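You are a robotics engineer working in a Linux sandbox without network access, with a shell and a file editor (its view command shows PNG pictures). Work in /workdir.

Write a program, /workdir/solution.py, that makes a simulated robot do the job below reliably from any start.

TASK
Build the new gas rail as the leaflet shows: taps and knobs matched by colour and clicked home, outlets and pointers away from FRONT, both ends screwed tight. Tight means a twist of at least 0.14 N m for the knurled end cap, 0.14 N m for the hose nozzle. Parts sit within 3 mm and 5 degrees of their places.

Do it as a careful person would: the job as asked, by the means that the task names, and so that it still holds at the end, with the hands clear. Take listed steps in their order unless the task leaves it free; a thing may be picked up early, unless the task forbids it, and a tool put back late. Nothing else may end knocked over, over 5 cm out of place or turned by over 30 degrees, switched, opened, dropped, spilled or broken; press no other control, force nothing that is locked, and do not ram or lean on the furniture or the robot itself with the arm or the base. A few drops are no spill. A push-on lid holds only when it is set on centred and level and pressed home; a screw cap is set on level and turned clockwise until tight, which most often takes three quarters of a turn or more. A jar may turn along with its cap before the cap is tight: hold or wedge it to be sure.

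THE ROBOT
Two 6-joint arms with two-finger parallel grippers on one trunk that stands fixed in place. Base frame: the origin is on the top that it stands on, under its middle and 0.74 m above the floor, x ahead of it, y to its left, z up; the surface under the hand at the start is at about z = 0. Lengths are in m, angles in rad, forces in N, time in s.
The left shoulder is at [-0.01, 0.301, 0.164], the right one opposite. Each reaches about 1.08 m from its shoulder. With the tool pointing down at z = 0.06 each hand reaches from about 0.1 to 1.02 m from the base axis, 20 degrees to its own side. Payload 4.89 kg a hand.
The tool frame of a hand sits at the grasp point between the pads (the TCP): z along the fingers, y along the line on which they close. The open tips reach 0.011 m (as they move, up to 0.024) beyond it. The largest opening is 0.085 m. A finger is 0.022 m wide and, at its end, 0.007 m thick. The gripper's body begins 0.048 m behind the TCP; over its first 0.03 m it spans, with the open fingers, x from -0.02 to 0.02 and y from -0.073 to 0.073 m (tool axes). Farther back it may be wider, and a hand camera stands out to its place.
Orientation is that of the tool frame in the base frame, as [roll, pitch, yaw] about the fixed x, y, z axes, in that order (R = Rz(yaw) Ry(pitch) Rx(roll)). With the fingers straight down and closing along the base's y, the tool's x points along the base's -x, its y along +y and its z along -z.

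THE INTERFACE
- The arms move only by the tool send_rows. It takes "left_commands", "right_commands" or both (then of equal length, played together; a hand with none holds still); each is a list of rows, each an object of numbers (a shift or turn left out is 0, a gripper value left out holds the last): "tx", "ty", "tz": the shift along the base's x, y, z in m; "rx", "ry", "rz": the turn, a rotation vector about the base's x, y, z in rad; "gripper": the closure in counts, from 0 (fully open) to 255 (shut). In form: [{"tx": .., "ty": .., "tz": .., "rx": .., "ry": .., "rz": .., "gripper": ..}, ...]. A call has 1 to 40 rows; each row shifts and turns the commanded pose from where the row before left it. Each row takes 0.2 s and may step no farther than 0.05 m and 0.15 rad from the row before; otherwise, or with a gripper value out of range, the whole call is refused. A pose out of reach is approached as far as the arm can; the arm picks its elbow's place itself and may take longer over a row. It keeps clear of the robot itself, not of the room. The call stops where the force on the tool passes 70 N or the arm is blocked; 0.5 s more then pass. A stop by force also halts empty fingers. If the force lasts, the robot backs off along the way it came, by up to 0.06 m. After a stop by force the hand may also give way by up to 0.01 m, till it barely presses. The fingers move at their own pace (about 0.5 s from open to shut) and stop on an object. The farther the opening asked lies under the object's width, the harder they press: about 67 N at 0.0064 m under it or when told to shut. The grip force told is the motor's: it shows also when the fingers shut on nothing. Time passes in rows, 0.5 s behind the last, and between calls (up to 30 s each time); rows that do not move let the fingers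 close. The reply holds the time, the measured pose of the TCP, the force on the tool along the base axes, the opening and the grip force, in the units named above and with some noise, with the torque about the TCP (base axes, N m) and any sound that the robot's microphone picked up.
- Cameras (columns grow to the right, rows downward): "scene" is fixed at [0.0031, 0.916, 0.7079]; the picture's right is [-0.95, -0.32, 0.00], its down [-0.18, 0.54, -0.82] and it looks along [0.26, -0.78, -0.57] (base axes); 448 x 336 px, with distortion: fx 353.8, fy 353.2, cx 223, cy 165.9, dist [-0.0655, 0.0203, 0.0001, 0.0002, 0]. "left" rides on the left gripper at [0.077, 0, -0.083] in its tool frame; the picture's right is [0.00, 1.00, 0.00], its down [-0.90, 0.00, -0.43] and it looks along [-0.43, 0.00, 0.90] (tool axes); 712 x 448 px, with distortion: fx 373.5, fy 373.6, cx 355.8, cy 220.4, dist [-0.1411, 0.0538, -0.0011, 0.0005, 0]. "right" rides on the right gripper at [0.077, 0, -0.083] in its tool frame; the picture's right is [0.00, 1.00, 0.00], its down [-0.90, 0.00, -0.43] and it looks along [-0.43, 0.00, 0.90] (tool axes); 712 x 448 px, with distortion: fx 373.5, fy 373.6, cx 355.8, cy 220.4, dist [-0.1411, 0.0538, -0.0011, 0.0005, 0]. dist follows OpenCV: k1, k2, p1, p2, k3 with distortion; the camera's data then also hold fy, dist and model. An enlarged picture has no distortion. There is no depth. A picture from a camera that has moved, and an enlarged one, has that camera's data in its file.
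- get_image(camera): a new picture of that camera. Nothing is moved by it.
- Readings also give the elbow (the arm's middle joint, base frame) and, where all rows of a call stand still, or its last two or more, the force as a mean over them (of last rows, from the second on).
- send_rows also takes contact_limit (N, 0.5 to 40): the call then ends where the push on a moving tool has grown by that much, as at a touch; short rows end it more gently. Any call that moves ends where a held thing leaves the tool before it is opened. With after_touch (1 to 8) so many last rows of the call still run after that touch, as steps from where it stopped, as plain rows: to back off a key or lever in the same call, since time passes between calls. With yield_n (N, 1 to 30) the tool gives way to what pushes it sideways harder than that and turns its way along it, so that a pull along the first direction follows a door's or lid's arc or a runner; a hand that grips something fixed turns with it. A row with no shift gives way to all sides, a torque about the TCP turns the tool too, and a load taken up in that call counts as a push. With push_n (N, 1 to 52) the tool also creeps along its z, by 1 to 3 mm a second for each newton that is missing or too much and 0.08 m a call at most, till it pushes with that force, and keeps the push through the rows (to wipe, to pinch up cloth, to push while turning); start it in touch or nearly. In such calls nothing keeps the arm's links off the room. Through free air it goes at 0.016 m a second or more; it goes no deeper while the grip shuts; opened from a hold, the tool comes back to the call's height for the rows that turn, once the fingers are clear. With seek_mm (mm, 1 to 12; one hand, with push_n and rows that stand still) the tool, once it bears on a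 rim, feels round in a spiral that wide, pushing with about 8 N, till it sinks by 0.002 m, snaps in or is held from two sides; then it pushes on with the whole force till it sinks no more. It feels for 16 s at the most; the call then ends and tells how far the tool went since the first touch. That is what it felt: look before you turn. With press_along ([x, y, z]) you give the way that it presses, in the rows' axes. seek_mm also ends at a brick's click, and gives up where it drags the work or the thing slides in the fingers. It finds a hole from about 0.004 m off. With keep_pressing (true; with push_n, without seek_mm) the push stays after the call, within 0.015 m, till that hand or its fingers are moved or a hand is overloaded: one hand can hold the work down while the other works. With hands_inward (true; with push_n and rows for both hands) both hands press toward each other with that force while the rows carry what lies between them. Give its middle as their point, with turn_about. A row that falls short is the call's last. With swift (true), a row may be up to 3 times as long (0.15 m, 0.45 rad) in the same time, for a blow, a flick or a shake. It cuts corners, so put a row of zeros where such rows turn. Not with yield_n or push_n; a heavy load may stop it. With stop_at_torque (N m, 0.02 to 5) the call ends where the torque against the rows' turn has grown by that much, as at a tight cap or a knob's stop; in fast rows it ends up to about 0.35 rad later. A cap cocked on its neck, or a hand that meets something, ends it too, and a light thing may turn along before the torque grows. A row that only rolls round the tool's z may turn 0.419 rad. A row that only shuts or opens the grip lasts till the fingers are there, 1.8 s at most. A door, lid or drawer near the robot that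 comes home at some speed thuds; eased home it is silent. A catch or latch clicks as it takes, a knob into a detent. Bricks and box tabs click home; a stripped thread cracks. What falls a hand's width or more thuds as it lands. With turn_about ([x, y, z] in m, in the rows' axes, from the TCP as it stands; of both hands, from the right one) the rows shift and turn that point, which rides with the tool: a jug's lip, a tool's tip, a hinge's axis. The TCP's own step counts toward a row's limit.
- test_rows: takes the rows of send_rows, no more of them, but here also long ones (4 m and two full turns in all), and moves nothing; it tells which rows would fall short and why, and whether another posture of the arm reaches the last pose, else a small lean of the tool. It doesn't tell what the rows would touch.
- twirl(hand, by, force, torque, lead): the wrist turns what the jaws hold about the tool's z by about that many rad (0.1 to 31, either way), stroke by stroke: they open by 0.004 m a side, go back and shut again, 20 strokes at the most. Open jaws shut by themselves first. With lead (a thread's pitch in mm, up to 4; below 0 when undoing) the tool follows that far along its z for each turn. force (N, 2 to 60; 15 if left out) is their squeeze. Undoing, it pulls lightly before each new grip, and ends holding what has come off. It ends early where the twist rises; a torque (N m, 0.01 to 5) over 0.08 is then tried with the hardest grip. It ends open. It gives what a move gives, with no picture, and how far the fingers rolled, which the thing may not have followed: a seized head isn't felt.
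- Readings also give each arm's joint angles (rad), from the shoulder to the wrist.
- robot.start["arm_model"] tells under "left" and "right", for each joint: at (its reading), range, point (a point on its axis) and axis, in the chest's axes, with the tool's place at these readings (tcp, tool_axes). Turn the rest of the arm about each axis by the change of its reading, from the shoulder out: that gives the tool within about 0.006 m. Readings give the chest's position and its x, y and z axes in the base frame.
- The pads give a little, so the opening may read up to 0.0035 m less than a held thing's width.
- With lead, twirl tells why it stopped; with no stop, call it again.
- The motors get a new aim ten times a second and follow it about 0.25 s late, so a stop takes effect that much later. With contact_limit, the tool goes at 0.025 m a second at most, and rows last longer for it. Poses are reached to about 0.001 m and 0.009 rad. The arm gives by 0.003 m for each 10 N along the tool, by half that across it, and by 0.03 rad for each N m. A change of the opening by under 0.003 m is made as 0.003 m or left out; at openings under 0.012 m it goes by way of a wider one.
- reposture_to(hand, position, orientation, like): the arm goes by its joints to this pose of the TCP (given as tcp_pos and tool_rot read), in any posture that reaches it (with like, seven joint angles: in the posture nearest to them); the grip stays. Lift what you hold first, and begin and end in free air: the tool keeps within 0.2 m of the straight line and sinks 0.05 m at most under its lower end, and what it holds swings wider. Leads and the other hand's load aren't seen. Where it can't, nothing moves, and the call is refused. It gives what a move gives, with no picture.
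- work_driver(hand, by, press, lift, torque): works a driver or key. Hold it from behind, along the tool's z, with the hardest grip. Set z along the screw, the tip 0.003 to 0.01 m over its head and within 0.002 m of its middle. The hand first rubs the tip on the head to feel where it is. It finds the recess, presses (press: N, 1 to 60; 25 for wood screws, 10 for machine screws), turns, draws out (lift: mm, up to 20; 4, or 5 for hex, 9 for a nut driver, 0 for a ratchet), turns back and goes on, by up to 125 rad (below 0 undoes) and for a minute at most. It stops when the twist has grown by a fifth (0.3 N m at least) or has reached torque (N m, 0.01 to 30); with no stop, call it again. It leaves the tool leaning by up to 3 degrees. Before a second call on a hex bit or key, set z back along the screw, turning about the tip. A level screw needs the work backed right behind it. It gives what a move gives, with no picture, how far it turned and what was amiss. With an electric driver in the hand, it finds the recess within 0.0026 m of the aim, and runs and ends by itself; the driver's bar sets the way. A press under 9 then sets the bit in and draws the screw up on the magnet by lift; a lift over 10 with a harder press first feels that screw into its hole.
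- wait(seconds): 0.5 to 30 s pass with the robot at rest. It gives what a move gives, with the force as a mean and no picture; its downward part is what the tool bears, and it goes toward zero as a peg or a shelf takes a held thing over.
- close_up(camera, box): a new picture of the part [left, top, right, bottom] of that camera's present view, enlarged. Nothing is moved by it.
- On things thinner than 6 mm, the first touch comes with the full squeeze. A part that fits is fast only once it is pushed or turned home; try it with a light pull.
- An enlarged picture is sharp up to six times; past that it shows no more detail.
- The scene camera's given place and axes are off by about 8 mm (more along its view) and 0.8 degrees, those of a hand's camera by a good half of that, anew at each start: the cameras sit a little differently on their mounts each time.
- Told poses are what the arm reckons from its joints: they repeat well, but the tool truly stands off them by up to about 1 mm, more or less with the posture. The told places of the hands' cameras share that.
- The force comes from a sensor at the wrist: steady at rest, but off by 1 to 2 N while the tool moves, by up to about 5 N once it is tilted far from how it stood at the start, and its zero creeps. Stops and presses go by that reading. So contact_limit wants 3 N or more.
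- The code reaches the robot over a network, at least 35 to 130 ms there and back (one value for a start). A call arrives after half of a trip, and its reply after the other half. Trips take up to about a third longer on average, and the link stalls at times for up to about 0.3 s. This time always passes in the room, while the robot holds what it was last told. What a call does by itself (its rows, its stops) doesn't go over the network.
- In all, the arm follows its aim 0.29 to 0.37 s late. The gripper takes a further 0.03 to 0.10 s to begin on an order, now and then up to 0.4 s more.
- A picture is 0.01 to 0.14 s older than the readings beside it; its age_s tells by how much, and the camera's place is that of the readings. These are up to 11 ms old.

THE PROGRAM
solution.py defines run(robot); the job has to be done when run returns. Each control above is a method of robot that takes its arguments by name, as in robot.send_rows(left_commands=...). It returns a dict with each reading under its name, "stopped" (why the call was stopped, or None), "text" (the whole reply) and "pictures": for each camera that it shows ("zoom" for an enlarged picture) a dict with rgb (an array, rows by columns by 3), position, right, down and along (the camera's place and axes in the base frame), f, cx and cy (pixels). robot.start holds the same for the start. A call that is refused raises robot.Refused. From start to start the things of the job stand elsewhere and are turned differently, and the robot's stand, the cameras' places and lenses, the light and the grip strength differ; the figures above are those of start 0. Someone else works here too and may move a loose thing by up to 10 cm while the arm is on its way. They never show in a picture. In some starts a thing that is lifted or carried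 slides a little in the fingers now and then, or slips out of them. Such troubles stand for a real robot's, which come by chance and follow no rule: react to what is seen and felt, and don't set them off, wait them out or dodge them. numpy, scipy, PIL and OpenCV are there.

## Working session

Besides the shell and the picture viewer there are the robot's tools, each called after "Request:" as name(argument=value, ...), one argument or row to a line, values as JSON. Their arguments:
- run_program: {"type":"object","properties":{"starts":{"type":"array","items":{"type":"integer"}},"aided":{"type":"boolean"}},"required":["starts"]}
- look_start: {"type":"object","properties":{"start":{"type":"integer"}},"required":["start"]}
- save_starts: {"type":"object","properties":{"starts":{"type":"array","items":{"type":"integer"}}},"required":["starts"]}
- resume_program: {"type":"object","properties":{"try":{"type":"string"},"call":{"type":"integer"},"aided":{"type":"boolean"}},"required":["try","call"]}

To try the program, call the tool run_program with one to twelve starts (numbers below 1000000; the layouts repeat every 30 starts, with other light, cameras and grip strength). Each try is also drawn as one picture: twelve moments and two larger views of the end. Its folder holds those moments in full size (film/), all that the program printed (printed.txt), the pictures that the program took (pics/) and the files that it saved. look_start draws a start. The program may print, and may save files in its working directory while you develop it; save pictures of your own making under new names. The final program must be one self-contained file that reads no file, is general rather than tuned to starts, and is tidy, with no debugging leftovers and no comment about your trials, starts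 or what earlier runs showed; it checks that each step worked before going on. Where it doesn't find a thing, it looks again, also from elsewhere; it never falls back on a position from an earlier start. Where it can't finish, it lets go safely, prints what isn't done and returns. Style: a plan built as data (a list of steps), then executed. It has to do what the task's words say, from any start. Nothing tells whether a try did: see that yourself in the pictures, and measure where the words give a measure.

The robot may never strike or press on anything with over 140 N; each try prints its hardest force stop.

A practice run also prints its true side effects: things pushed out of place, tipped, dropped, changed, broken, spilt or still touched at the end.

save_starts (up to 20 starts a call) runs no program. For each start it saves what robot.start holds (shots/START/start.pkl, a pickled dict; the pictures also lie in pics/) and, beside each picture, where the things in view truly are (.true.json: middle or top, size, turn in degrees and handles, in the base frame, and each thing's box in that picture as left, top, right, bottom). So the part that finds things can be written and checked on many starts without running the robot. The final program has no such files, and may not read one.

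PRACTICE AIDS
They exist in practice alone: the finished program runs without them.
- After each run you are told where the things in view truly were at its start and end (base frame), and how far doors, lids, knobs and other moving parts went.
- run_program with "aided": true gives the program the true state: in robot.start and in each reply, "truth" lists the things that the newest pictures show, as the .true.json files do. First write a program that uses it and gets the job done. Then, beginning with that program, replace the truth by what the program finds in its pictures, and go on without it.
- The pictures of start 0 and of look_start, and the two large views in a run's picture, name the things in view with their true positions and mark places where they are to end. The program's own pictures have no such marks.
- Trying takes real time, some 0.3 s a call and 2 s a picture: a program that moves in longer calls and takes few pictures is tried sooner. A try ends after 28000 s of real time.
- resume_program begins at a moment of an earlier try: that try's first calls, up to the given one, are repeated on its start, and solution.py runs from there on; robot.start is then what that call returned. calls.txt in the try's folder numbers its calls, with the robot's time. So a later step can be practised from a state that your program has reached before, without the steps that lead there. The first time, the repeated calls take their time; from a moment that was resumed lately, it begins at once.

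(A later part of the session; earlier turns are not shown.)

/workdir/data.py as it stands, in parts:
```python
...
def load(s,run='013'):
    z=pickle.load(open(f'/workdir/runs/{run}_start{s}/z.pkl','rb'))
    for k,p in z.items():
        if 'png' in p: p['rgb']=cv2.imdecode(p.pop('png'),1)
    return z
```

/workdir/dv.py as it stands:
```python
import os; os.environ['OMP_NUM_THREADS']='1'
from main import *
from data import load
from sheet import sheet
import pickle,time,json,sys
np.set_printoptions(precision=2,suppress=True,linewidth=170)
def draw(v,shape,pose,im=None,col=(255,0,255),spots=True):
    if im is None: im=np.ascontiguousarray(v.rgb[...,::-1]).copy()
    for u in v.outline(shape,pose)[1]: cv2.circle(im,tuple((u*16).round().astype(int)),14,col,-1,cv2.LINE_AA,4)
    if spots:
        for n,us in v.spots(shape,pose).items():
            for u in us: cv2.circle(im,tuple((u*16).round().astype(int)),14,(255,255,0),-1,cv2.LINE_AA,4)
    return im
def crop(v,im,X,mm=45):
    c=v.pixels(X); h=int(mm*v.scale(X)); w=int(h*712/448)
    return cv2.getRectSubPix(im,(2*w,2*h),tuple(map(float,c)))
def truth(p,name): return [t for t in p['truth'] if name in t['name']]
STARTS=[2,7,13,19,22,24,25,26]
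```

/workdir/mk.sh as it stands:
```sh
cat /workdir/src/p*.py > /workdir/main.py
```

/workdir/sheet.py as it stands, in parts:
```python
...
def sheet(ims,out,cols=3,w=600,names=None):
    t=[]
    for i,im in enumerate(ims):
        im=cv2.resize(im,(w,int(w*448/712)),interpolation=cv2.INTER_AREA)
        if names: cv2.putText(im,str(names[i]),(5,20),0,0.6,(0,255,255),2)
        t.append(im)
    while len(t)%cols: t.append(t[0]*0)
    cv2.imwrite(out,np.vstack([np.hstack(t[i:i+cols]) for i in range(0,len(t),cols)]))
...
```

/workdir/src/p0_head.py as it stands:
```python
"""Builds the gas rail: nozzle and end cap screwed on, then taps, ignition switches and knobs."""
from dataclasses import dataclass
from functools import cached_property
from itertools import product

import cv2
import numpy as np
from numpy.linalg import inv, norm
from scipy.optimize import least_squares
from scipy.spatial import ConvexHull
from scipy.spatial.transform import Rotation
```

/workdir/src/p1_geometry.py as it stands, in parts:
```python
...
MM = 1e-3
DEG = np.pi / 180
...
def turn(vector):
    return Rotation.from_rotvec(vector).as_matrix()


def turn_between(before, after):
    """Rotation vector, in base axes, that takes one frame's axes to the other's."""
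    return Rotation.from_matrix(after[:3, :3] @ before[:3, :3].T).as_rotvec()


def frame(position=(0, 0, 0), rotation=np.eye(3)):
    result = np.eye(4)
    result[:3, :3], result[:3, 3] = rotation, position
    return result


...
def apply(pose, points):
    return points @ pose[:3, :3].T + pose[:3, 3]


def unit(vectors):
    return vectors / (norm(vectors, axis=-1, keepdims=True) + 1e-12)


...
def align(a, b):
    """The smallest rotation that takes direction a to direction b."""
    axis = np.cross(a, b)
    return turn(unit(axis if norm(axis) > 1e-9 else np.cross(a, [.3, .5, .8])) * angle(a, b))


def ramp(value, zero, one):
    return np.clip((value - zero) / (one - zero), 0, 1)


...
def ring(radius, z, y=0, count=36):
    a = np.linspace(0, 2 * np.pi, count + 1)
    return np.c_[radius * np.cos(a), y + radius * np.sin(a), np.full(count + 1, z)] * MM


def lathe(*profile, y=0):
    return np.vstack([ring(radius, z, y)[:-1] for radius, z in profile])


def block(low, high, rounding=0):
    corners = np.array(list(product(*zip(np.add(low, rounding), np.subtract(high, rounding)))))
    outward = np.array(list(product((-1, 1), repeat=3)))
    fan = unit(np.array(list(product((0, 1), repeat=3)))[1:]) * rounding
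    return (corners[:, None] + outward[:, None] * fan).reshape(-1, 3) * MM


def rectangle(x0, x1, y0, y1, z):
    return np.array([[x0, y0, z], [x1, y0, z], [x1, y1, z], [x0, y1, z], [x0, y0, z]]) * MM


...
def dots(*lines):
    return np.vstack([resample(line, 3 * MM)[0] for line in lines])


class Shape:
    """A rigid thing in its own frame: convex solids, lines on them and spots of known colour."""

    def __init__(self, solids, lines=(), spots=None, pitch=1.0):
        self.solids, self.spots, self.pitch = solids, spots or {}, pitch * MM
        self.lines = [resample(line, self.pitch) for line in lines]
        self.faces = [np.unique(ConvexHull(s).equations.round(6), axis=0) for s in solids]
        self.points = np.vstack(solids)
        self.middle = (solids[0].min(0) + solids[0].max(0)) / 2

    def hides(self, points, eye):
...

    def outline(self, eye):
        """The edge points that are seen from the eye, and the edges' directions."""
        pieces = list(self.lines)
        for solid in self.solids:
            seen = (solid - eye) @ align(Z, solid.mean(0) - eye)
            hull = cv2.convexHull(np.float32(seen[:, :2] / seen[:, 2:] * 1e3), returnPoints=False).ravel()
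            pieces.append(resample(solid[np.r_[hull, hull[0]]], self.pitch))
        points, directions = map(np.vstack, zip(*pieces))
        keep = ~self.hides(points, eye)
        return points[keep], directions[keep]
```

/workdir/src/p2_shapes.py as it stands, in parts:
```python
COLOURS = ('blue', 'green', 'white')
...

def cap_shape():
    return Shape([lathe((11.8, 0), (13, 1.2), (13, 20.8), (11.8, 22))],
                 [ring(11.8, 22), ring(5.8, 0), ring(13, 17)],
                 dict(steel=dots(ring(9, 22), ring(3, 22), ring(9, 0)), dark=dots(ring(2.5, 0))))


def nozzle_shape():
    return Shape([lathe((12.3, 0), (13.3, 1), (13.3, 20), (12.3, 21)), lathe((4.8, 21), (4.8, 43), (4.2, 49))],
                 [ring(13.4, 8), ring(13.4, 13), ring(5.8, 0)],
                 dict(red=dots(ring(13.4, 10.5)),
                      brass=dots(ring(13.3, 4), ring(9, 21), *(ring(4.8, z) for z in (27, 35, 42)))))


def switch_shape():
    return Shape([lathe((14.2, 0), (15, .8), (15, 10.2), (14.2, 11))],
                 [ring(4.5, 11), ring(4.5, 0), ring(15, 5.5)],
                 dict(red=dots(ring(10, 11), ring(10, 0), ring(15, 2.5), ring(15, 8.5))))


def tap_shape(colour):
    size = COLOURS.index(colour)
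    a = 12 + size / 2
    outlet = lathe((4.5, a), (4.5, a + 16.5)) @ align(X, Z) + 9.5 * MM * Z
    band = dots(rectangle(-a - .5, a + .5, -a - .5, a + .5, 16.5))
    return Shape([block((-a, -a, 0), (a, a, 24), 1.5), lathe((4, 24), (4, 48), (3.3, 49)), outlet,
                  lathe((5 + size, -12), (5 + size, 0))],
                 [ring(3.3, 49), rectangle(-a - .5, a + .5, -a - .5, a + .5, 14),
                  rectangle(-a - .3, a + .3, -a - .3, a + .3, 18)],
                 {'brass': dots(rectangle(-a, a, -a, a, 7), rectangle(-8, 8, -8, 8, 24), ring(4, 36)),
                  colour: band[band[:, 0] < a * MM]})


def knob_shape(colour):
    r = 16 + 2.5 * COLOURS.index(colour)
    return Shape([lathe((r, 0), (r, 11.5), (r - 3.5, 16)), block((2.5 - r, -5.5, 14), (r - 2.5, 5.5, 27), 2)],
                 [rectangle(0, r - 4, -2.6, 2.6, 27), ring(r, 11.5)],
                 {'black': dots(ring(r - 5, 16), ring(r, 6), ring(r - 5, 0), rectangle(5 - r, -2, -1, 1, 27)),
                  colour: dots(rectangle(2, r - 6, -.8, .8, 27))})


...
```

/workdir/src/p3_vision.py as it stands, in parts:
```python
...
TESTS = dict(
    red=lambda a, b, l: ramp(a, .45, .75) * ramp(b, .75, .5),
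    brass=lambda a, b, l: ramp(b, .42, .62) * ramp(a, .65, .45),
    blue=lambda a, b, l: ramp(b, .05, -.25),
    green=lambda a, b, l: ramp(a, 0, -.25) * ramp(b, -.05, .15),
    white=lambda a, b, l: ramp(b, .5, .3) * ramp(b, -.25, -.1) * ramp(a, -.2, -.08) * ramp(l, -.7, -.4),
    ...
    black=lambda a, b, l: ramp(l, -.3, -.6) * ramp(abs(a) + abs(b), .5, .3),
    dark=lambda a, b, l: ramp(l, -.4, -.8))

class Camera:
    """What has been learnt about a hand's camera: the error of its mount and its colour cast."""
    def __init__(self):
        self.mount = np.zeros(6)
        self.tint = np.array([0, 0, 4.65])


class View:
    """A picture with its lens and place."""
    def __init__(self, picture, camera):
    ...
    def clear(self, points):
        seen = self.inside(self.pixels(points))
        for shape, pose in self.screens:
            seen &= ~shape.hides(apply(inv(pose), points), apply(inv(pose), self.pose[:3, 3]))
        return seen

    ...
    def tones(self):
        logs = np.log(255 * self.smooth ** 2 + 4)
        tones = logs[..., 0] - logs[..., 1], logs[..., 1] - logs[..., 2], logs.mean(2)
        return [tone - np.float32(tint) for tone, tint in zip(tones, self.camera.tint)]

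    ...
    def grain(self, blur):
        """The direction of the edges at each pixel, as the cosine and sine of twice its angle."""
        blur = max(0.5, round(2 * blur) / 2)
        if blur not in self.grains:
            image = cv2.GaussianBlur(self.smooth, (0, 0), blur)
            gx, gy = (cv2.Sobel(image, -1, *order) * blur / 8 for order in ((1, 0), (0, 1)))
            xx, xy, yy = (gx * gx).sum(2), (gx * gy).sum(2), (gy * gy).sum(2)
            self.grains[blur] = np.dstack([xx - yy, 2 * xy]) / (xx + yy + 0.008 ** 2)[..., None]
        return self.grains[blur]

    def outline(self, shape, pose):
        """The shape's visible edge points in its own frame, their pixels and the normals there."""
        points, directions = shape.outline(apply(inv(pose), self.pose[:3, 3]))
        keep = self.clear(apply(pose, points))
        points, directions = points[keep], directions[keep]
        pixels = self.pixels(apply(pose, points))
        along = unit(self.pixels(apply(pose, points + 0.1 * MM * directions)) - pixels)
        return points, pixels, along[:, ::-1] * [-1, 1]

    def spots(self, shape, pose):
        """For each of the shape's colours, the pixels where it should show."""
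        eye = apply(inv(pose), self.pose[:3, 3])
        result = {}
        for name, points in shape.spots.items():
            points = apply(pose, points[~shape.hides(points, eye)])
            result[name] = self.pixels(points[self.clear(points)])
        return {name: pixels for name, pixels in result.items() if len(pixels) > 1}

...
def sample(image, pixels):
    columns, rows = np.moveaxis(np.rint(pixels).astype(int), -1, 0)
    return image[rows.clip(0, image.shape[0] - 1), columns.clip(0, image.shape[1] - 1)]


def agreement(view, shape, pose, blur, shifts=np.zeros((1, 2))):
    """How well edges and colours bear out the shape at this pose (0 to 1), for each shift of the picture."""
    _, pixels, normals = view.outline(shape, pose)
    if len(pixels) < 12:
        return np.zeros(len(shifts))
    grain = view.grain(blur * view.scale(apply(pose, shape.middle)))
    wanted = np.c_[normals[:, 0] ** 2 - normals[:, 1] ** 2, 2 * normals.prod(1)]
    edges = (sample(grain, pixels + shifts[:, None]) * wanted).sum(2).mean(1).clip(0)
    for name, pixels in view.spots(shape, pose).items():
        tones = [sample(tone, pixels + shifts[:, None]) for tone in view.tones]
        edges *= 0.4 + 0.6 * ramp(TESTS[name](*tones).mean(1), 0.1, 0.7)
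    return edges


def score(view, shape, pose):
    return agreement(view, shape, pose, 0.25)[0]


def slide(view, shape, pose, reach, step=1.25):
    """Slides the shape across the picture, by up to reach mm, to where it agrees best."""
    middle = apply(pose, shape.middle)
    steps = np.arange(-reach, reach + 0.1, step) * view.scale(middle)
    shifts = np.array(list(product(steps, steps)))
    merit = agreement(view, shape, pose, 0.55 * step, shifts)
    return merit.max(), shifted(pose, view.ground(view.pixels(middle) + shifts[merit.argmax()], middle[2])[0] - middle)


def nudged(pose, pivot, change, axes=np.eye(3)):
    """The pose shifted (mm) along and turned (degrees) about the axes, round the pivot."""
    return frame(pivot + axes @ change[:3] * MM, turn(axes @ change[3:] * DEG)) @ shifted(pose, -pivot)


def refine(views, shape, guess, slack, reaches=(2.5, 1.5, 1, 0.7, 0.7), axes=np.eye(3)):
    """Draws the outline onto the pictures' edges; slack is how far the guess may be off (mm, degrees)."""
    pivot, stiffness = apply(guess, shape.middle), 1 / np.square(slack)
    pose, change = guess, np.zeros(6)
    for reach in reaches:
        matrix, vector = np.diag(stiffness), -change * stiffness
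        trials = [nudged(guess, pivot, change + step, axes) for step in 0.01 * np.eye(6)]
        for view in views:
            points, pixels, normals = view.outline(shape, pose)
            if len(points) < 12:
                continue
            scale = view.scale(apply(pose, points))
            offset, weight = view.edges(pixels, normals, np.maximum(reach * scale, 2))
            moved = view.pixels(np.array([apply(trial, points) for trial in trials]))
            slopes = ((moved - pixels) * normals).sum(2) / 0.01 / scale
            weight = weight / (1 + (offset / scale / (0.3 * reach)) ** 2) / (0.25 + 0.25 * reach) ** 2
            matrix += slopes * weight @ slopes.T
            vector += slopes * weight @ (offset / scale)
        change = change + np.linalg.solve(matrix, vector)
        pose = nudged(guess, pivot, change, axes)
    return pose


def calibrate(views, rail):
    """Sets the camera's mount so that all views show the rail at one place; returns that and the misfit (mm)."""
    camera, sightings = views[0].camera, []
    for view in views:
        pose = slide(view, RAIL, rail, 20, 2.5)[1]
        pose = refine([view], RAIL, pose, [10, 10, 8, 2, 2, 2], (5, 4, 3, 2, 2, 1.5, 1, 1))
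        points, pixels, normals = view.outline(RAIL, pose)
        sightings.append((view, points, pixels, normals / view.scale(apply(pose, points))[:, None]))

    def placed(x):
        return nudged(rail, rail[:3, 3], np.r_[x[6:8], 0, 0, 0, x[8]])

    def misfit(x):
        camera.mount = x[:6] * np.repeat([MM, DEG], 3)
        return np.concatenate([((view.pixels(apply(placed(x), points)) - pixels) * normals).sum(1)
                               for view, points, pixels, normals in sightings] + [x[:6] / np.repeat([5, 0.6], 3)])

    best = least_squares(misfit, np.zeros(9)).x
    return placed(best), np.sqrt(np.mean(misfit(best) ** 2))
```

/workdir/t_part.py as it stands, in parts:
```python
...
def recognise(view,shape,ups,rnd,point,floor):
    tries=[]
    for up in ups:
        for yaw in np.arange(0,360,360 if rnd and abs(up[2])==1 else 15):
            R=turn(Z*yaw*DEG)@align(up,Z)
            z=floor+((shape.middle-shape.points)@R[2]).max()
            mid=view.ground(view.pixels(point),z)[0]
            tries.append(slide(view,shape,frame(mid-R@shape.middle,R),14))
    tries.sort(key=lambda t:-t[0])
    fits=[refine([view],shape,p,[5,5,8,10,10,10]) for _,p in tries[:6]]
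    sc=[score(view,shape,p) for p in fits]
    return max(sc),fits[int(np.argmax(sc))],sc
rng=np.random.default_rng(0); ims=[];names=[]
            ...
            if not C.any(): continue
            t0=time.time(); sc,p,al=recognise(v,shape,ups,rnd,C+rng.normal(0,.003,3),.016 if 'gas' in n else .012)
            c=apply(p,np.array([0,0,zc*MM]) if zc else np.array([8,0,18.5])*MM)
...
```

View /workdir/v/a.png

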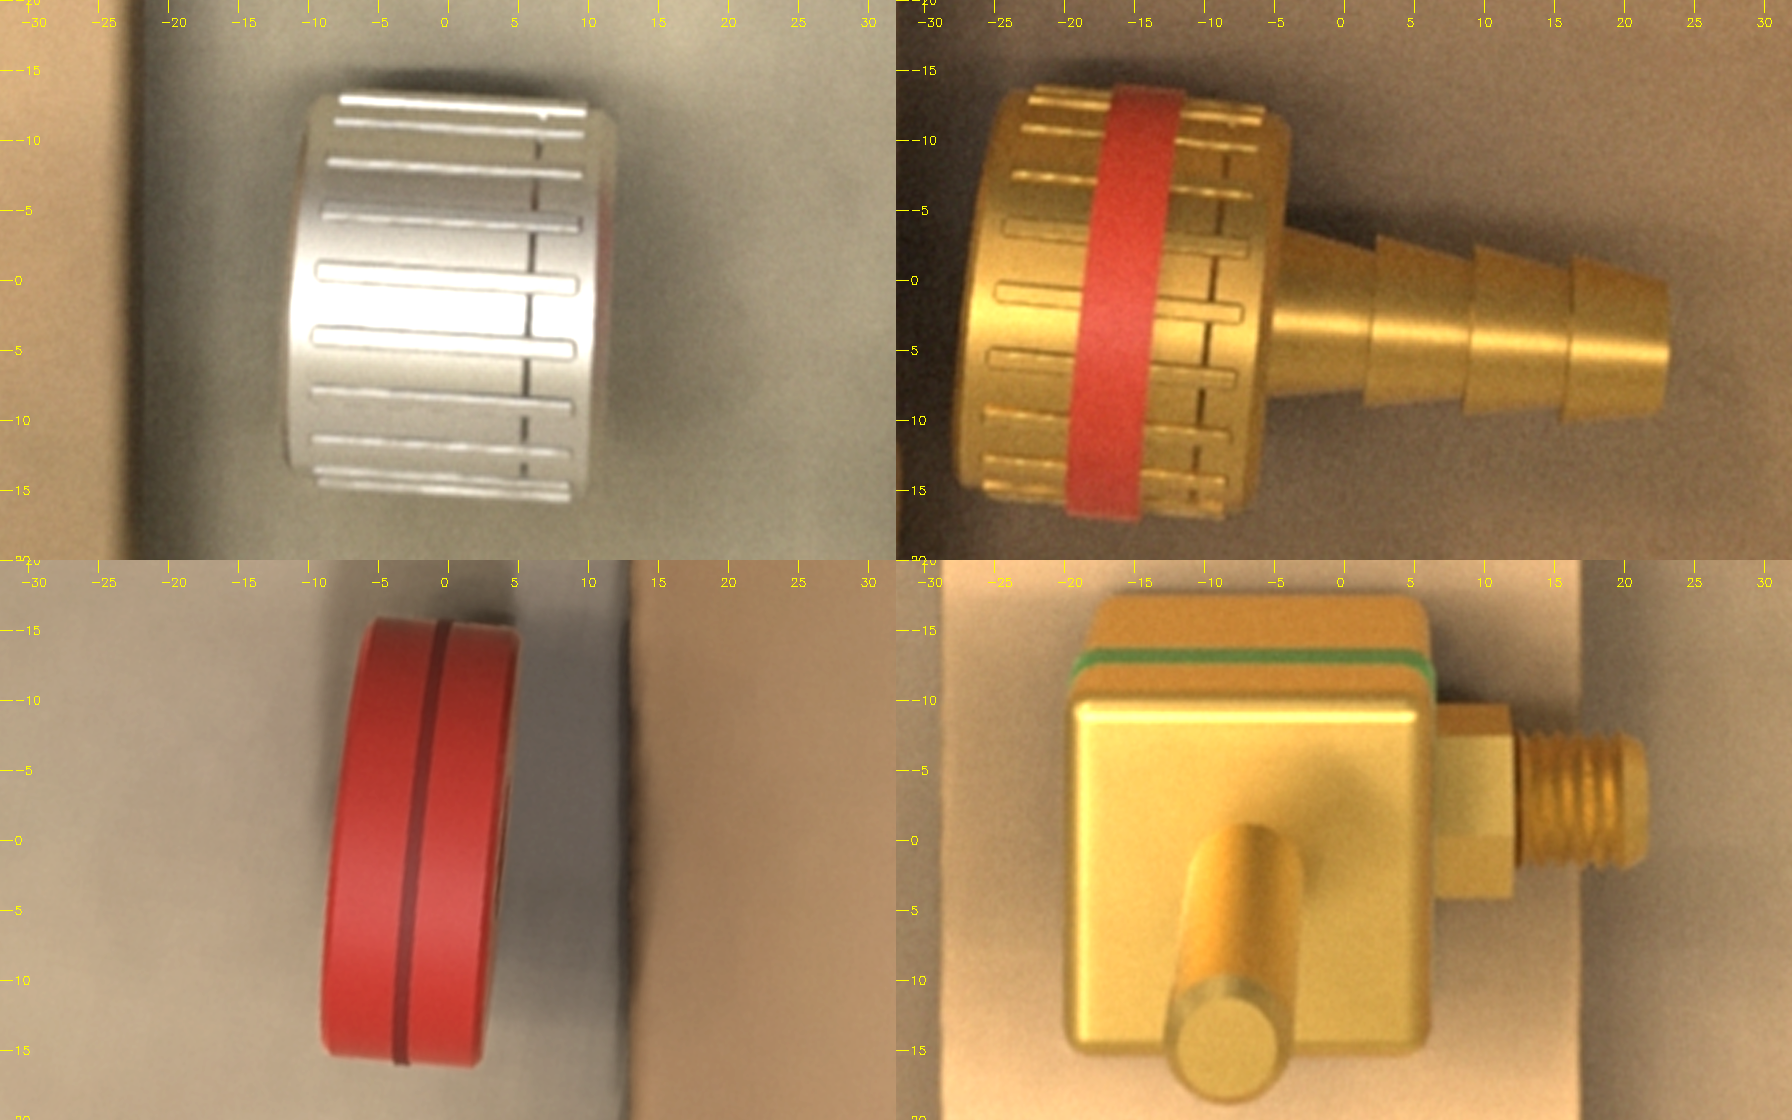

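```bash
cd /workdir && python3 - <<'E'
s=open('src/p1_geometry.py').read()
s=s.replace('''    def __init__(self, solids, lines=(), spots=None, pitch=1.0):
        self.solids, self.spots, self.pitch = solids, spots or {}, pitch * MM
''','''    def __init__(self, solids, lines=(), spots=None, ribs=np.zeros((0, 3)), pitch=1.0):
        self.solids, self.spots, self.ribs, self.pitch = solids, spots or {}, ribs, pitch * MM
''')
s=s.replace('''    def outline(self, eye):
        """The edge points that are seen from the eye, and the edges' directions."""
        pieces = list(self.lines)
''','''    def outline(self, eye, ribs=False):
        """The edge points that are seen from the eye, and the edges' directions."""
        pieces = list(self.lines)
        if ribs:
            facing = self.ribs[unit(self.ribs * [1, 1, 0]) @ unit(eye) > 0.6]
            pieces.append((facing, np.tile(Z, (len(facing), 1))))
''')
open('src/p1_geometry.py','w').write(s)
s=open('src/p3_vision.py').read()
s=s.replace("xx, xy, yy = (gx * gx).sum(2), (gx * gy).sum(2), (gy * gy).sum(2)","xx, xy, yy = (cv2.GaussianBlur((a * b).sum(2), (0, 0), blur) for a, b in ((gx, gx), (gx, gy), (gy, gy)))")
s=s.replace("def outline(self, shape, pose):","def outline(self, shape, pose, ribs=False):").replace("shape.outline(apply(inv(pose), self.pose[:3, 3]))","shape.outline(apply(inv(pose), self.pose[:3, 3]), ribs)")
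s=s.replace("_, pixels, normals = view.outline(shape, pose)\n    if len(pixels) < 12:\n        return np.zeros","_, pixels, normals = view.outline(shape, pose, ribs=True)\n    if len(pixels) < 12:\n        return np.zeros")
s=s.replace("return agreement(view, shape, pose, 0.25)[0]","return agreement(view, shape, pose, 0.2)[0]").replace("0.55 * step","0.45 * step")
s=s.replace('''def calibrate(''','''def polish(view, shape, guesses, slack, axes=np.eye(3), rounds=10):
    """Refines each guess, then shakes the best one out of false fits; returns its score and pose."""
    def attempt(guess, start):
        pose = refine([view], shape, guess, slack, axes=axes, start=start)
        return score(view, shape, pose), pose, guess

    chance = np.random.default_rng(0)
    best = max((attempt(guess, guess) for guess in guesses), key=itemgetter(0))
    for _ in range(rounds):
        shake = chance.normal(size=6) * np.minimum(slack, [1.2, 1.2, 1.2, 4, 4, 4])
        best = max(best, attempt(best[2], nudged(best[1], apply(best[1], shape.middle), shake, axes)), key=itemgetter(0))
    return best[:2]


def calibrate(''')
s=s.replace("reaches=(2.5, 1.5, 1, 0.7, 0.7), axes=np.eye(3)):","reaches=(2, 1.5, 1, 0.7, 0.5), axes=np.eye(3), start=None):")
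s=s.replace("    pose, change = guess, np.zeros(6)\n","    pose = guess if start is None else start\n    change = np.r_[(apply(pose, shape.middle) - pivot) @ axes / MM, turn_between(guess, pose) @ axes / DEG]\n")
open('src/p3_vision.py','w').write(s)
s=open('src/p0_head.py').read().replace('from itertools import product\n','from itertools import product\nfrom operator import itemgetter\n'); open('src/p0_head.py','w').write(s)
s=open('src/p2_shapes.py').read()
a=s.index('def cap_shape'); b=s.index('def knob_shape')
s=s[:a]+'''def cap_shape():
    return Shape([lathe((11.8, 0), (12.8, 1.2), (12.8, 20.8), (11.8, 22))],
                 [ring(11.8, 22), ring(5.8, 0), ring(12.8, 17)],
                 dict(steel=dots(ring(9, 22), ring(3, 22), ring(9, 0)), dark=dots(ring(2.5, 0))),
                 ribs=dots(*(ring(12.8, z) for z in (4, 7, 10, 13))))


def nozzle_shape():
    barb = [lathe((5.4, z), (4.2, z + 7)) for z in (21, 28, 35, 42)]
    return Shape([lathe((12.2, 0), (13.2, 1.2), (13.2, 20), (12.2, 21))] + barb,
                 [ring(13.7, 8), ring(13.7, 13), ring(5.8, 0)],
                 dict(red=dots(ring(13.7, 10.5)),
                      brass=dots(ring(13.3, 4), ring(9, 21), *(ring(4.9, z) for z in (25, 32, 39, 46)))))


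def switch_shape():
    return Shape([lathe((13.8, 0), (14.6, .8), (14.6, 10.2), (13.8, 11))],
                 [ring(4.5, 11), ring(4.5, 0), ring(14.7, 5.5)],
                 dict(red=dots(ring(10, 11), ring(10, 0), ring(14.7, 2.5), ring(14.7, 8.5))))


def tap_shape(colour):
    size = COLOURS.index(colour)
    a = 12 + size / 2
    outlet = [solid @ align(X, Z) + 9.5 * MM * Z
              for solid in (lathe((6, a), (6, a + 6)), lathe((4.5, a + 6), (4.5, a + 16)))]
    band = [rectangle(-a - .4, a + .4, -a - .4, a + .4, z) for z in (14, 16, 18)]
    return Shape([block((-a, -a, 0), (a, a, 24), 1.5), lathe((4, 24), (4, 48), (3.3, 49)),
                  lathe((5 + size, -12), (5 + size, 0))] + outlet,
                 [ring(3.3, 49), band[0], band[2]],
                 {'brass': dots(rectangle(-a, a, -a, a, 7), rectangle(-8, 8, -8, 8, 24), ring(4, 36)),
                  colour: dots(band[1])})


'''+s[b:]
open('src/p2_shapes.py','w').write(s)
s=open('t_part.py').read()
s=s.replace('''    fits=[refine([view],shape,p,[5,5,8,10,10,10]) for _,p in tries[:6]]
    sc=[score(view,shape,p) for p in fits]
    return max(sc),fits[int(np.argmax(sc))],sc''','''    sc,p=polish(view,shape,[p for _,p in tries[:6]],[5,5,8,10,10,10])
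    return sc,p,[t[0] for t in tries[:4]]''').replace("C+rng.normal(0,.003,3),.016 if 'gas' in n else .012)","C+rng.normal(0,.003,3),.016 if 'gas' in n else .012 if abs(C[0]-rail[0,3])<.155 and abs(C[1]-rail[1,3])<.4 else 0)").replace('R),14))','R),20))')
open('t_part.py','w').write(s)
E
sh mk.sh; python3 t_part.py knurled nozzle | cut -c1-140
```

```text
2 left_far0_knurled end cap  0.75 err [ 0.11 -1.49 -5.31] tilt 2.0 0 yaw   [0.85 0.36 0.34 0.33] 0.6
2 left_hov1_knurled end cap  0.77 err [ 2.93  0.73 -2.1 ] tilt 13.2 0 yaw   [0.78 0.35 0.35 0.34] 0.6
7 left_far0_knurled end cap  0.67 err [ 3.91 -1.42  1.8 ] tilt 5.8 0 yaw   [0.83 0.34 0.33 0.32] 0.6
7 left_hov1_knurled end cap  0.68 err [ 1.69 -0.48  1.99] tilt 0.3 0 yaw   [0.82 0.31 0.29 0.29] 0.6
13 left_far0_knurled end cap  0.71 err [ -5.39   2.46 -16.08] tilt 12.7 0 yaw   [0.79 0.32 0.32 0.3 ] 0.6
13 left_hov1_knurled end cap  0.72 err [-0.89  0.87  0.35] tilt 1.1 0 yaw   [0.81 0.32 0.31 0.3 ] 0.6
19 left_far0_knurled end cap  0.54 err [  1.48   6.98 -18.47] tilt 1.7 87 yaw   [0.61 0.52 0.49 0.44] 0.6
19 left_hov1_knurled end cap  0.51 err [ 1.47  0.29 -6.95] tilt 6.7 87 yaw   [0.65 0.47 0.43 0.42] 0.6
22 left_far0_knurled end cap  0.69 err [1.51 0.51 0.47] tilt 4.4 0 yaw   [0.78 0.32 0.31 0.31] 0.6
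22 left_hov1_knurled end cap  0.69 err [-1.94  0.44  1.97] tilt 0.1 0 yaw   [0.81 0.35 0.34 0.33] 0.6
24 left_far0_knurled end cap  0.71 err [ 4.15 -3.69 -6.54] tilt 13.4 0 yaw   [0.81 0.37 0.34 0.33] 0.6
24 left_hov1_knurled end cap  0.72 err [-0.78 -0.52  4.57] tilt 1.7 0 yaw   [0.78 0.36 0.34 0.32] 0.6
25 left_far0_knurled end cap  0.55 err [  5.     7.92 -24.02] tilt 1.0 87 yaw   [0.61 0.45 0.4  0.39] 0.6
25 left_hov1_knurled end cap  0.6 err [  6.61  -0.13 -15.15] tilt 87.6 87 yaw   [0.69 0.45 0.44 0.43] 0.6
26 left_far0_knurled end cap  0.7 err [ 4.65 -2.9   8.89] tilt 2.5 0 yaw   [0.8  0.34 0.33 0.32] 0.6
26 left_hov1_knurled end cap  0.68 err [-0.98 -1.09  1.48] tilt 0.5 0 yaw   [0.8  0.33 0.32 0.31] 0.6
2 left_far1_hose nozzle      0.62 err [ 1.29 -1.29  4.54] tilt 88.9 90 yaw   [0.38 0.36 0.24 0.19] 1.0
2 left_hov2_hose nozzle      0.45 err [ 0.24  0.7  -0.39] tilt 89.7 90 yaw   [0.35 0.3  0.25 0.23] 1.0
7 left_far1_hose nozzle      0.5 err [ 2.21 -2.52 -1.26] tilt 90.6 90 yaw   [0.27 0.18 0.13 0.12] 1.0
7 left_hov2_hose nozzle      0.53 err [ 2.69 -1.52  0.47] tilt 90.5 90 yaw   [0.31 0.24 0.23 0.16] 1.0
13 left_far1_hose nozzle      0.45 err [0.67 0.45 3.21] tilt 90.3 89 yaw   [0.28 0.16 0.12 0.12] 1.1
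13 left_hov2_hose nozzle      0.34 err [-26.34 -10.49  -1.23] tilt 90.3 89 yaw   [0.35 0.35 0.24 0.2 ] 1.1
19 left_far1_hose nozzle      0.65 err [1.06 2.63 3.36] tilt 88.8 90 yaw   [0.51 0.28 0.21 0.2 ] 1.0
19 left_hov2_hose nozzle      0.56 err [0.81 1.07 0.73] tilt 89.4 90 yaw   [0.36 0.19 0.15 0.1 ] 1.1
22 left_far1_hose nozzle      0.37 err [ 17.59 -22.03   0.42] tilt 90.1 90 yaw   [0.25 0.24 0.17 0.16] 1.1
22 left_hov2_hose nozzle      0.58 err [-1.03  0.27  0.79] tilt 89.7 90 yaw   [0.33 0.27 0.17 0.16] 1.1
24 left_far1_hose nozzle      0.5 err [1.41 0.6  1.02] tilt 89.6 90 yaw   [0.28 0.17 0.15 0.12] 1.0
24 left_hov2_hose nozzle      0.63 err [-0.09 -0.77  3.91] tilt 91.3 90 yaw   [0.48 0.39 0.34 0.26] 1.1
25 left_far1_hose nozzle      0.52 err [1.51 3.19 1.94] tilt 91.6 90 yaw   [0.23 0.22 0.13 0.12] 1.1
25 left_hov2_hose nozzle      0.61 err [0.48 1.45 2.16] tilt 88.9 90 yaw   [0.47 0.39 0.24 0.21] 1.1
26 left_far1_hose nozzle      0.52 err [0.06 0.27 2.95] tilt 90.4 90 yaw   [0.32 0.24 0.2  0.14] 1.1
26 left_hov2_hose nozzle      0.58 err [-1.15 -0.98  1.7 ] tilt 89.4 90 yaw   [0.43 0.39 0.18 0.17] 1.1
```

```bash
cd /workdir && python3 - <<'E'
s=open('src/p1_geometry.py').read()
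s=s.replace("spots=None, ribs","spots=(), ribs").replace("solids, spots or {}, ribs","solids, spots, ribs")
open('src/p1_geometry.py','w').write(s)
s=open('src/p2_shapes.py').read()
s=s.replace("dict(steel=dots(ring(9, 22), ring(3, 22), ring(9, 0)), dark=dots(ring(2.5, 0))),","[('steel', dots(ring(8, 22), ring(3, 22))), ('plain', dots(ring(8, 22), ring(3, 22))),\n                  ('dark', dots(ring(2.5, 0)))],")
s=s.replace('''dict(red=dots(ring(13.7, 10.5)),
                      brass=dots(ring(13.3, 4), ring(9, 21), *(ring(4.9, z) for z in (25, 32, 39, 46)))))''','''[('red', dots(ring(13.7, 10.5))), ('brass', dots(ring(13.3, 4), ring(9, 21))),
                  ('brass', dots(*(ring(4.9, z) for z in (25, 32, 39, 46))))])''')
s=s.replace("dict(red=dots(ring(10, 11), ring(10, 0), ring(14.7, 2.5), ring(14.7, 8.5))))","[('red', dots(ring(10, 11), ring(10, 0), ring(14.7, 2.5), ring(14.7, 8.5)))])")
s=s.replace('''{'brass': dots(rectangle(-a, a, -a, a, 7), rectangle(-8, 8, -8, 8, 24), ring(4, 36)),
                  colour: dots(band[1])})''','''[('brass', dots(rectangle(-a, a, -a, a, 7), rectangle(-8, 8, -8, 8, 24), ring(4, 36))),
                  (colour, dots(band[1]))])''')
s=s.replace('''{'black': dots(ring(r - 5, 16), ring(r, 6), ring(r - 5, 0), rectangle(5 - r, -2, -1, 1, 27)),
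                  colour: dots(rectangle(2, r - 6, -.8, .8, 27))})''','''[('black', dots(ring(r - 5, 16), ring(r, 6), ring(r - 5, 0), rectangle(5 - r, -2, -1, 1, 27))),
                  (colour, dots(rectangle(2, r - 6, -.8, .8, 27)))])''')
open('src/p2_shapes.py','w').write(s)
s=open('src/p3_vision.py').read()
s=s.replace("lambda a, b, l:","lambda a, b, l, e:").replace("    dark=lambda","    plain=lambda a, b, l, e: ramp(e, .014, .007),\n    dark=lambda")
s=s.replace("        return [tone - np.float32(tint) for tone, tint in zip(tones, self.camera.tint)]","""        slopes = [cv2.Sobel(cv2.GaussianBlur(self.smooth.mean(2), (0, 0), 1), -1, *order) / 8 for order in ((1, 0), (0, 1))]
        busy = cv2.GaussianBlur(np.hypot(*slopes), (0, 0), 2)
        return [tone - np.float32(tint) for tone, tint in zip(tones, self.camera.tint)] + [busy]""")
s=s.replace('''        result = {}
        for name, points in shape.spots.items():
            points = apply(pose, points[~shape.hides(points, eye)])
            result[name] = self.pixels(points[self.clear(points)])
        return {name: pixels for name, pixels in result.items() if len(pixels) > 1}''','''        for name, points in shape.spots:
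            points = apply(pose, points[~shape.hides(points, eye)])
            pixels = self.pixels(points[self.clear(points)])
            if len(pixels) > 1:
                yield name, pixels''')
s=s.replace("view.spots(shape, pose).items()","view.spots(shape, pose)")
s=s.replace("weight = weight / (1 + (offset / scale / (0.3 * reach)) ** 2) / (0.25 + 0.25 * reach) ** 2","weight = weight / (1 + (offset / scale / (0.3 * reach)) ** 2) * 0.6 * shape.pitch / MM")
open('src/p3_vision.py','w').write(s)
s=open('dv.py').read().replace("v.spots(shape,pose).items()","v.spots(shape,pose)"); open('dv.py','w').write(s)
E
sh mk.sh
cat > t_gt.py <<'E'
# pseudo ground truth: fit started from the told truth; colour statistics at the spots
from dv import *
cal=pickle.load(open('cal.pkl','rb'))
SH={'knurled':(cap_shape(),11),'nozzle':(nozzle_shape(),24.5),'switch':(switch_shape(),5.5),
 'medium gas':(tap_shape('green'),None),'small control':(knob_shape('blue'),13.5),'medium control':(knob_shape('green'),13.5),'large control':(knob_shape('white'),13.5)}
GT=[];ims=[];names=[]
for s in STARTS:
    z=load(s)
    for k in z:
      for n,(shape,zc) in SH.items():
        if n in k and truth(z[k],n) and not (s==26 and 'hov2_ig' in k):
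            h=k.split('_')[0]; cam=Camera(); cam.mount,cam.tint,rail=cal[s,h]; v=View(z[k],cam)
            T=min(truth(z[k],n),key=lambda t:norm(v.pixels(np.array(t['centre']))-v.size/2)); C=np.array(T['centre'])
            c0=np.array([0,0,zc*MM]) if zc else np.array([8,0,18.5])*MM; G=[]
            for yaw in ([T['yaw']+90] if T['tilt']==0 else np.arange(0,360,10)):
                R=turn(Z*yaw*DEG)@turn(Y*T['tilt']*DEG); G.append(slide(v,shape,frame(C-R@c0,R),2.5,.625))
            G.sort(key=lambda t:-t[0]); fits=[refine([v],shape,g[1],[3,3,1,2,2,5]) for g in G[:3]]
            p=max(fits,key=lambda p:score(v,shape,p)); GT.append((s,k,n,p))
            ims.append(crop(v,draw(v,shape,p,spots=False),C,26)); names.append(f'{s} {k[5:12]} {score(v,shape,p):.2f}')
pickle.dump(GT,open('gt.pkl','wb'))
o=sorted(range(len(GT)),key=lambda i:GT[i][2]); o=[i for i in o if GT[i][2] in('knurled','nozzle','medium gas') or GT[i][2]=='switch' and 'hov2' in GT[i][1]]
sheet([ims[i] for i in o],'v/a.png',cols=7,w=280,names=[names[i] for i in o])
st={}
for s in STARTS:
    z=load(s)
    for s_,k,n,p in GT:
        if s_!=s: continue
        cam=Camera(); cam.mount,cam.tint,rail=cal[s,k.split('_')[0]]; v=View(z[k],cam)
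        for i,(name,u) in enumerate(v.spots(SH[n][0],p)):
            st.setdefault((n,name,i if n=='nozzle' else 0),[]).append(([np.median(sample(t,u)) for t in v.tones],TESTS[name](*[sample(t,u) for t in v.tones]).mean()))
for k,x in st.items():
    a=np.array([i[0] for i in x])*[1,1,1,100]; m=np.array([i[1] for i in x]); print(k,len(x),a.min(0),a.max(0),'pass',m.min().round(2),np.median(m).round(2))
E
python3 t_gt.py
```

```text
('knurled', 'steel', 0) 15 [ 0.03  0.09 -0.5   0.06] [0.17 0.27 0.73 0.75] pass 0.48 1.0
('knurled', 'plain', 0) 15 [ 0.03  0.09 -0.5   0.06] [0.17 0.27 0.73 0.75] pass 0.63 1.0
('nozzle', 'red', 0) 16 [ 0.92  0.35 -0.6   0.17] [ 1.    0.44 -0.36  0.38] pass 0.86 0.96
('nozzle', 'brass', 1) 16 [ 0.23  0.65 -0.78  0.3 ] [ 0.37  0.83 -0.06  1.89] pass 0.66 0.97
('nozzle', 'brass', 2) 16 [ 0.26  0.72 -0.56  0.38] [ 0.33  0.82 -0.3   1.53] pass 0.67 0.94
('medium gas', 'brass', 0) 8 [ 0.29  0.79 -0.46  0.14] [ 0.32  0.84 -0.14  0.3 ] pass 0.97 0.98
('medium gas', 'green', 0) 8 [ 0.05  0.68 -0.77  0.94] [ 0.18  0.71 -0.36  1.32] pass 0.06 0.17
('switch', 'red', 0) 23 [ 0.79  0.21 -0.8   0.15] [ 1.02  0.31 -0.28  1.01] pass 0.75 0.88
('small control', 'black', 0) 8 [ 0.08  0.14 -1.16  0.12] [ 0.11  0.19 -0.79  0.4 ] pass 0.58 0.59
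('small control', 'blue', 0) 8 [-0.4  -0.44 -0.64  0.08] [-0.34 -0.39 -0.31  0.23] pass 1.0 1.0
('medium control', 'black', 0) 8 [ 0.07  0.12 -1.16  0.13] [ 0.1   0.16 -0.94  0.34] pass 0.61 0.63
('medium control', 'green', 0) 8 [-0.67  0.63 -0.73  0.06] [-0.61  0.67 -0.46  0.25] pass 1.0 1.0
('large control', 'black', 0) 8 [ 0.05  0.1  -0.98  0.11] [ 0.09  0.14 -0.85  0.32] pass 0.66 0.68
('large control', 'white', 0) 8 [0.04 0.09 0.47 0.07] [0.07 0.14 0.56 0.15] pass 1.0 1.0
('knurled', 'dark', 0) 1 [ 0.1   0.24 -0.77  2.29] [ 0.1   0.24 -0.77  2.29] pass 0.82 0.82
```

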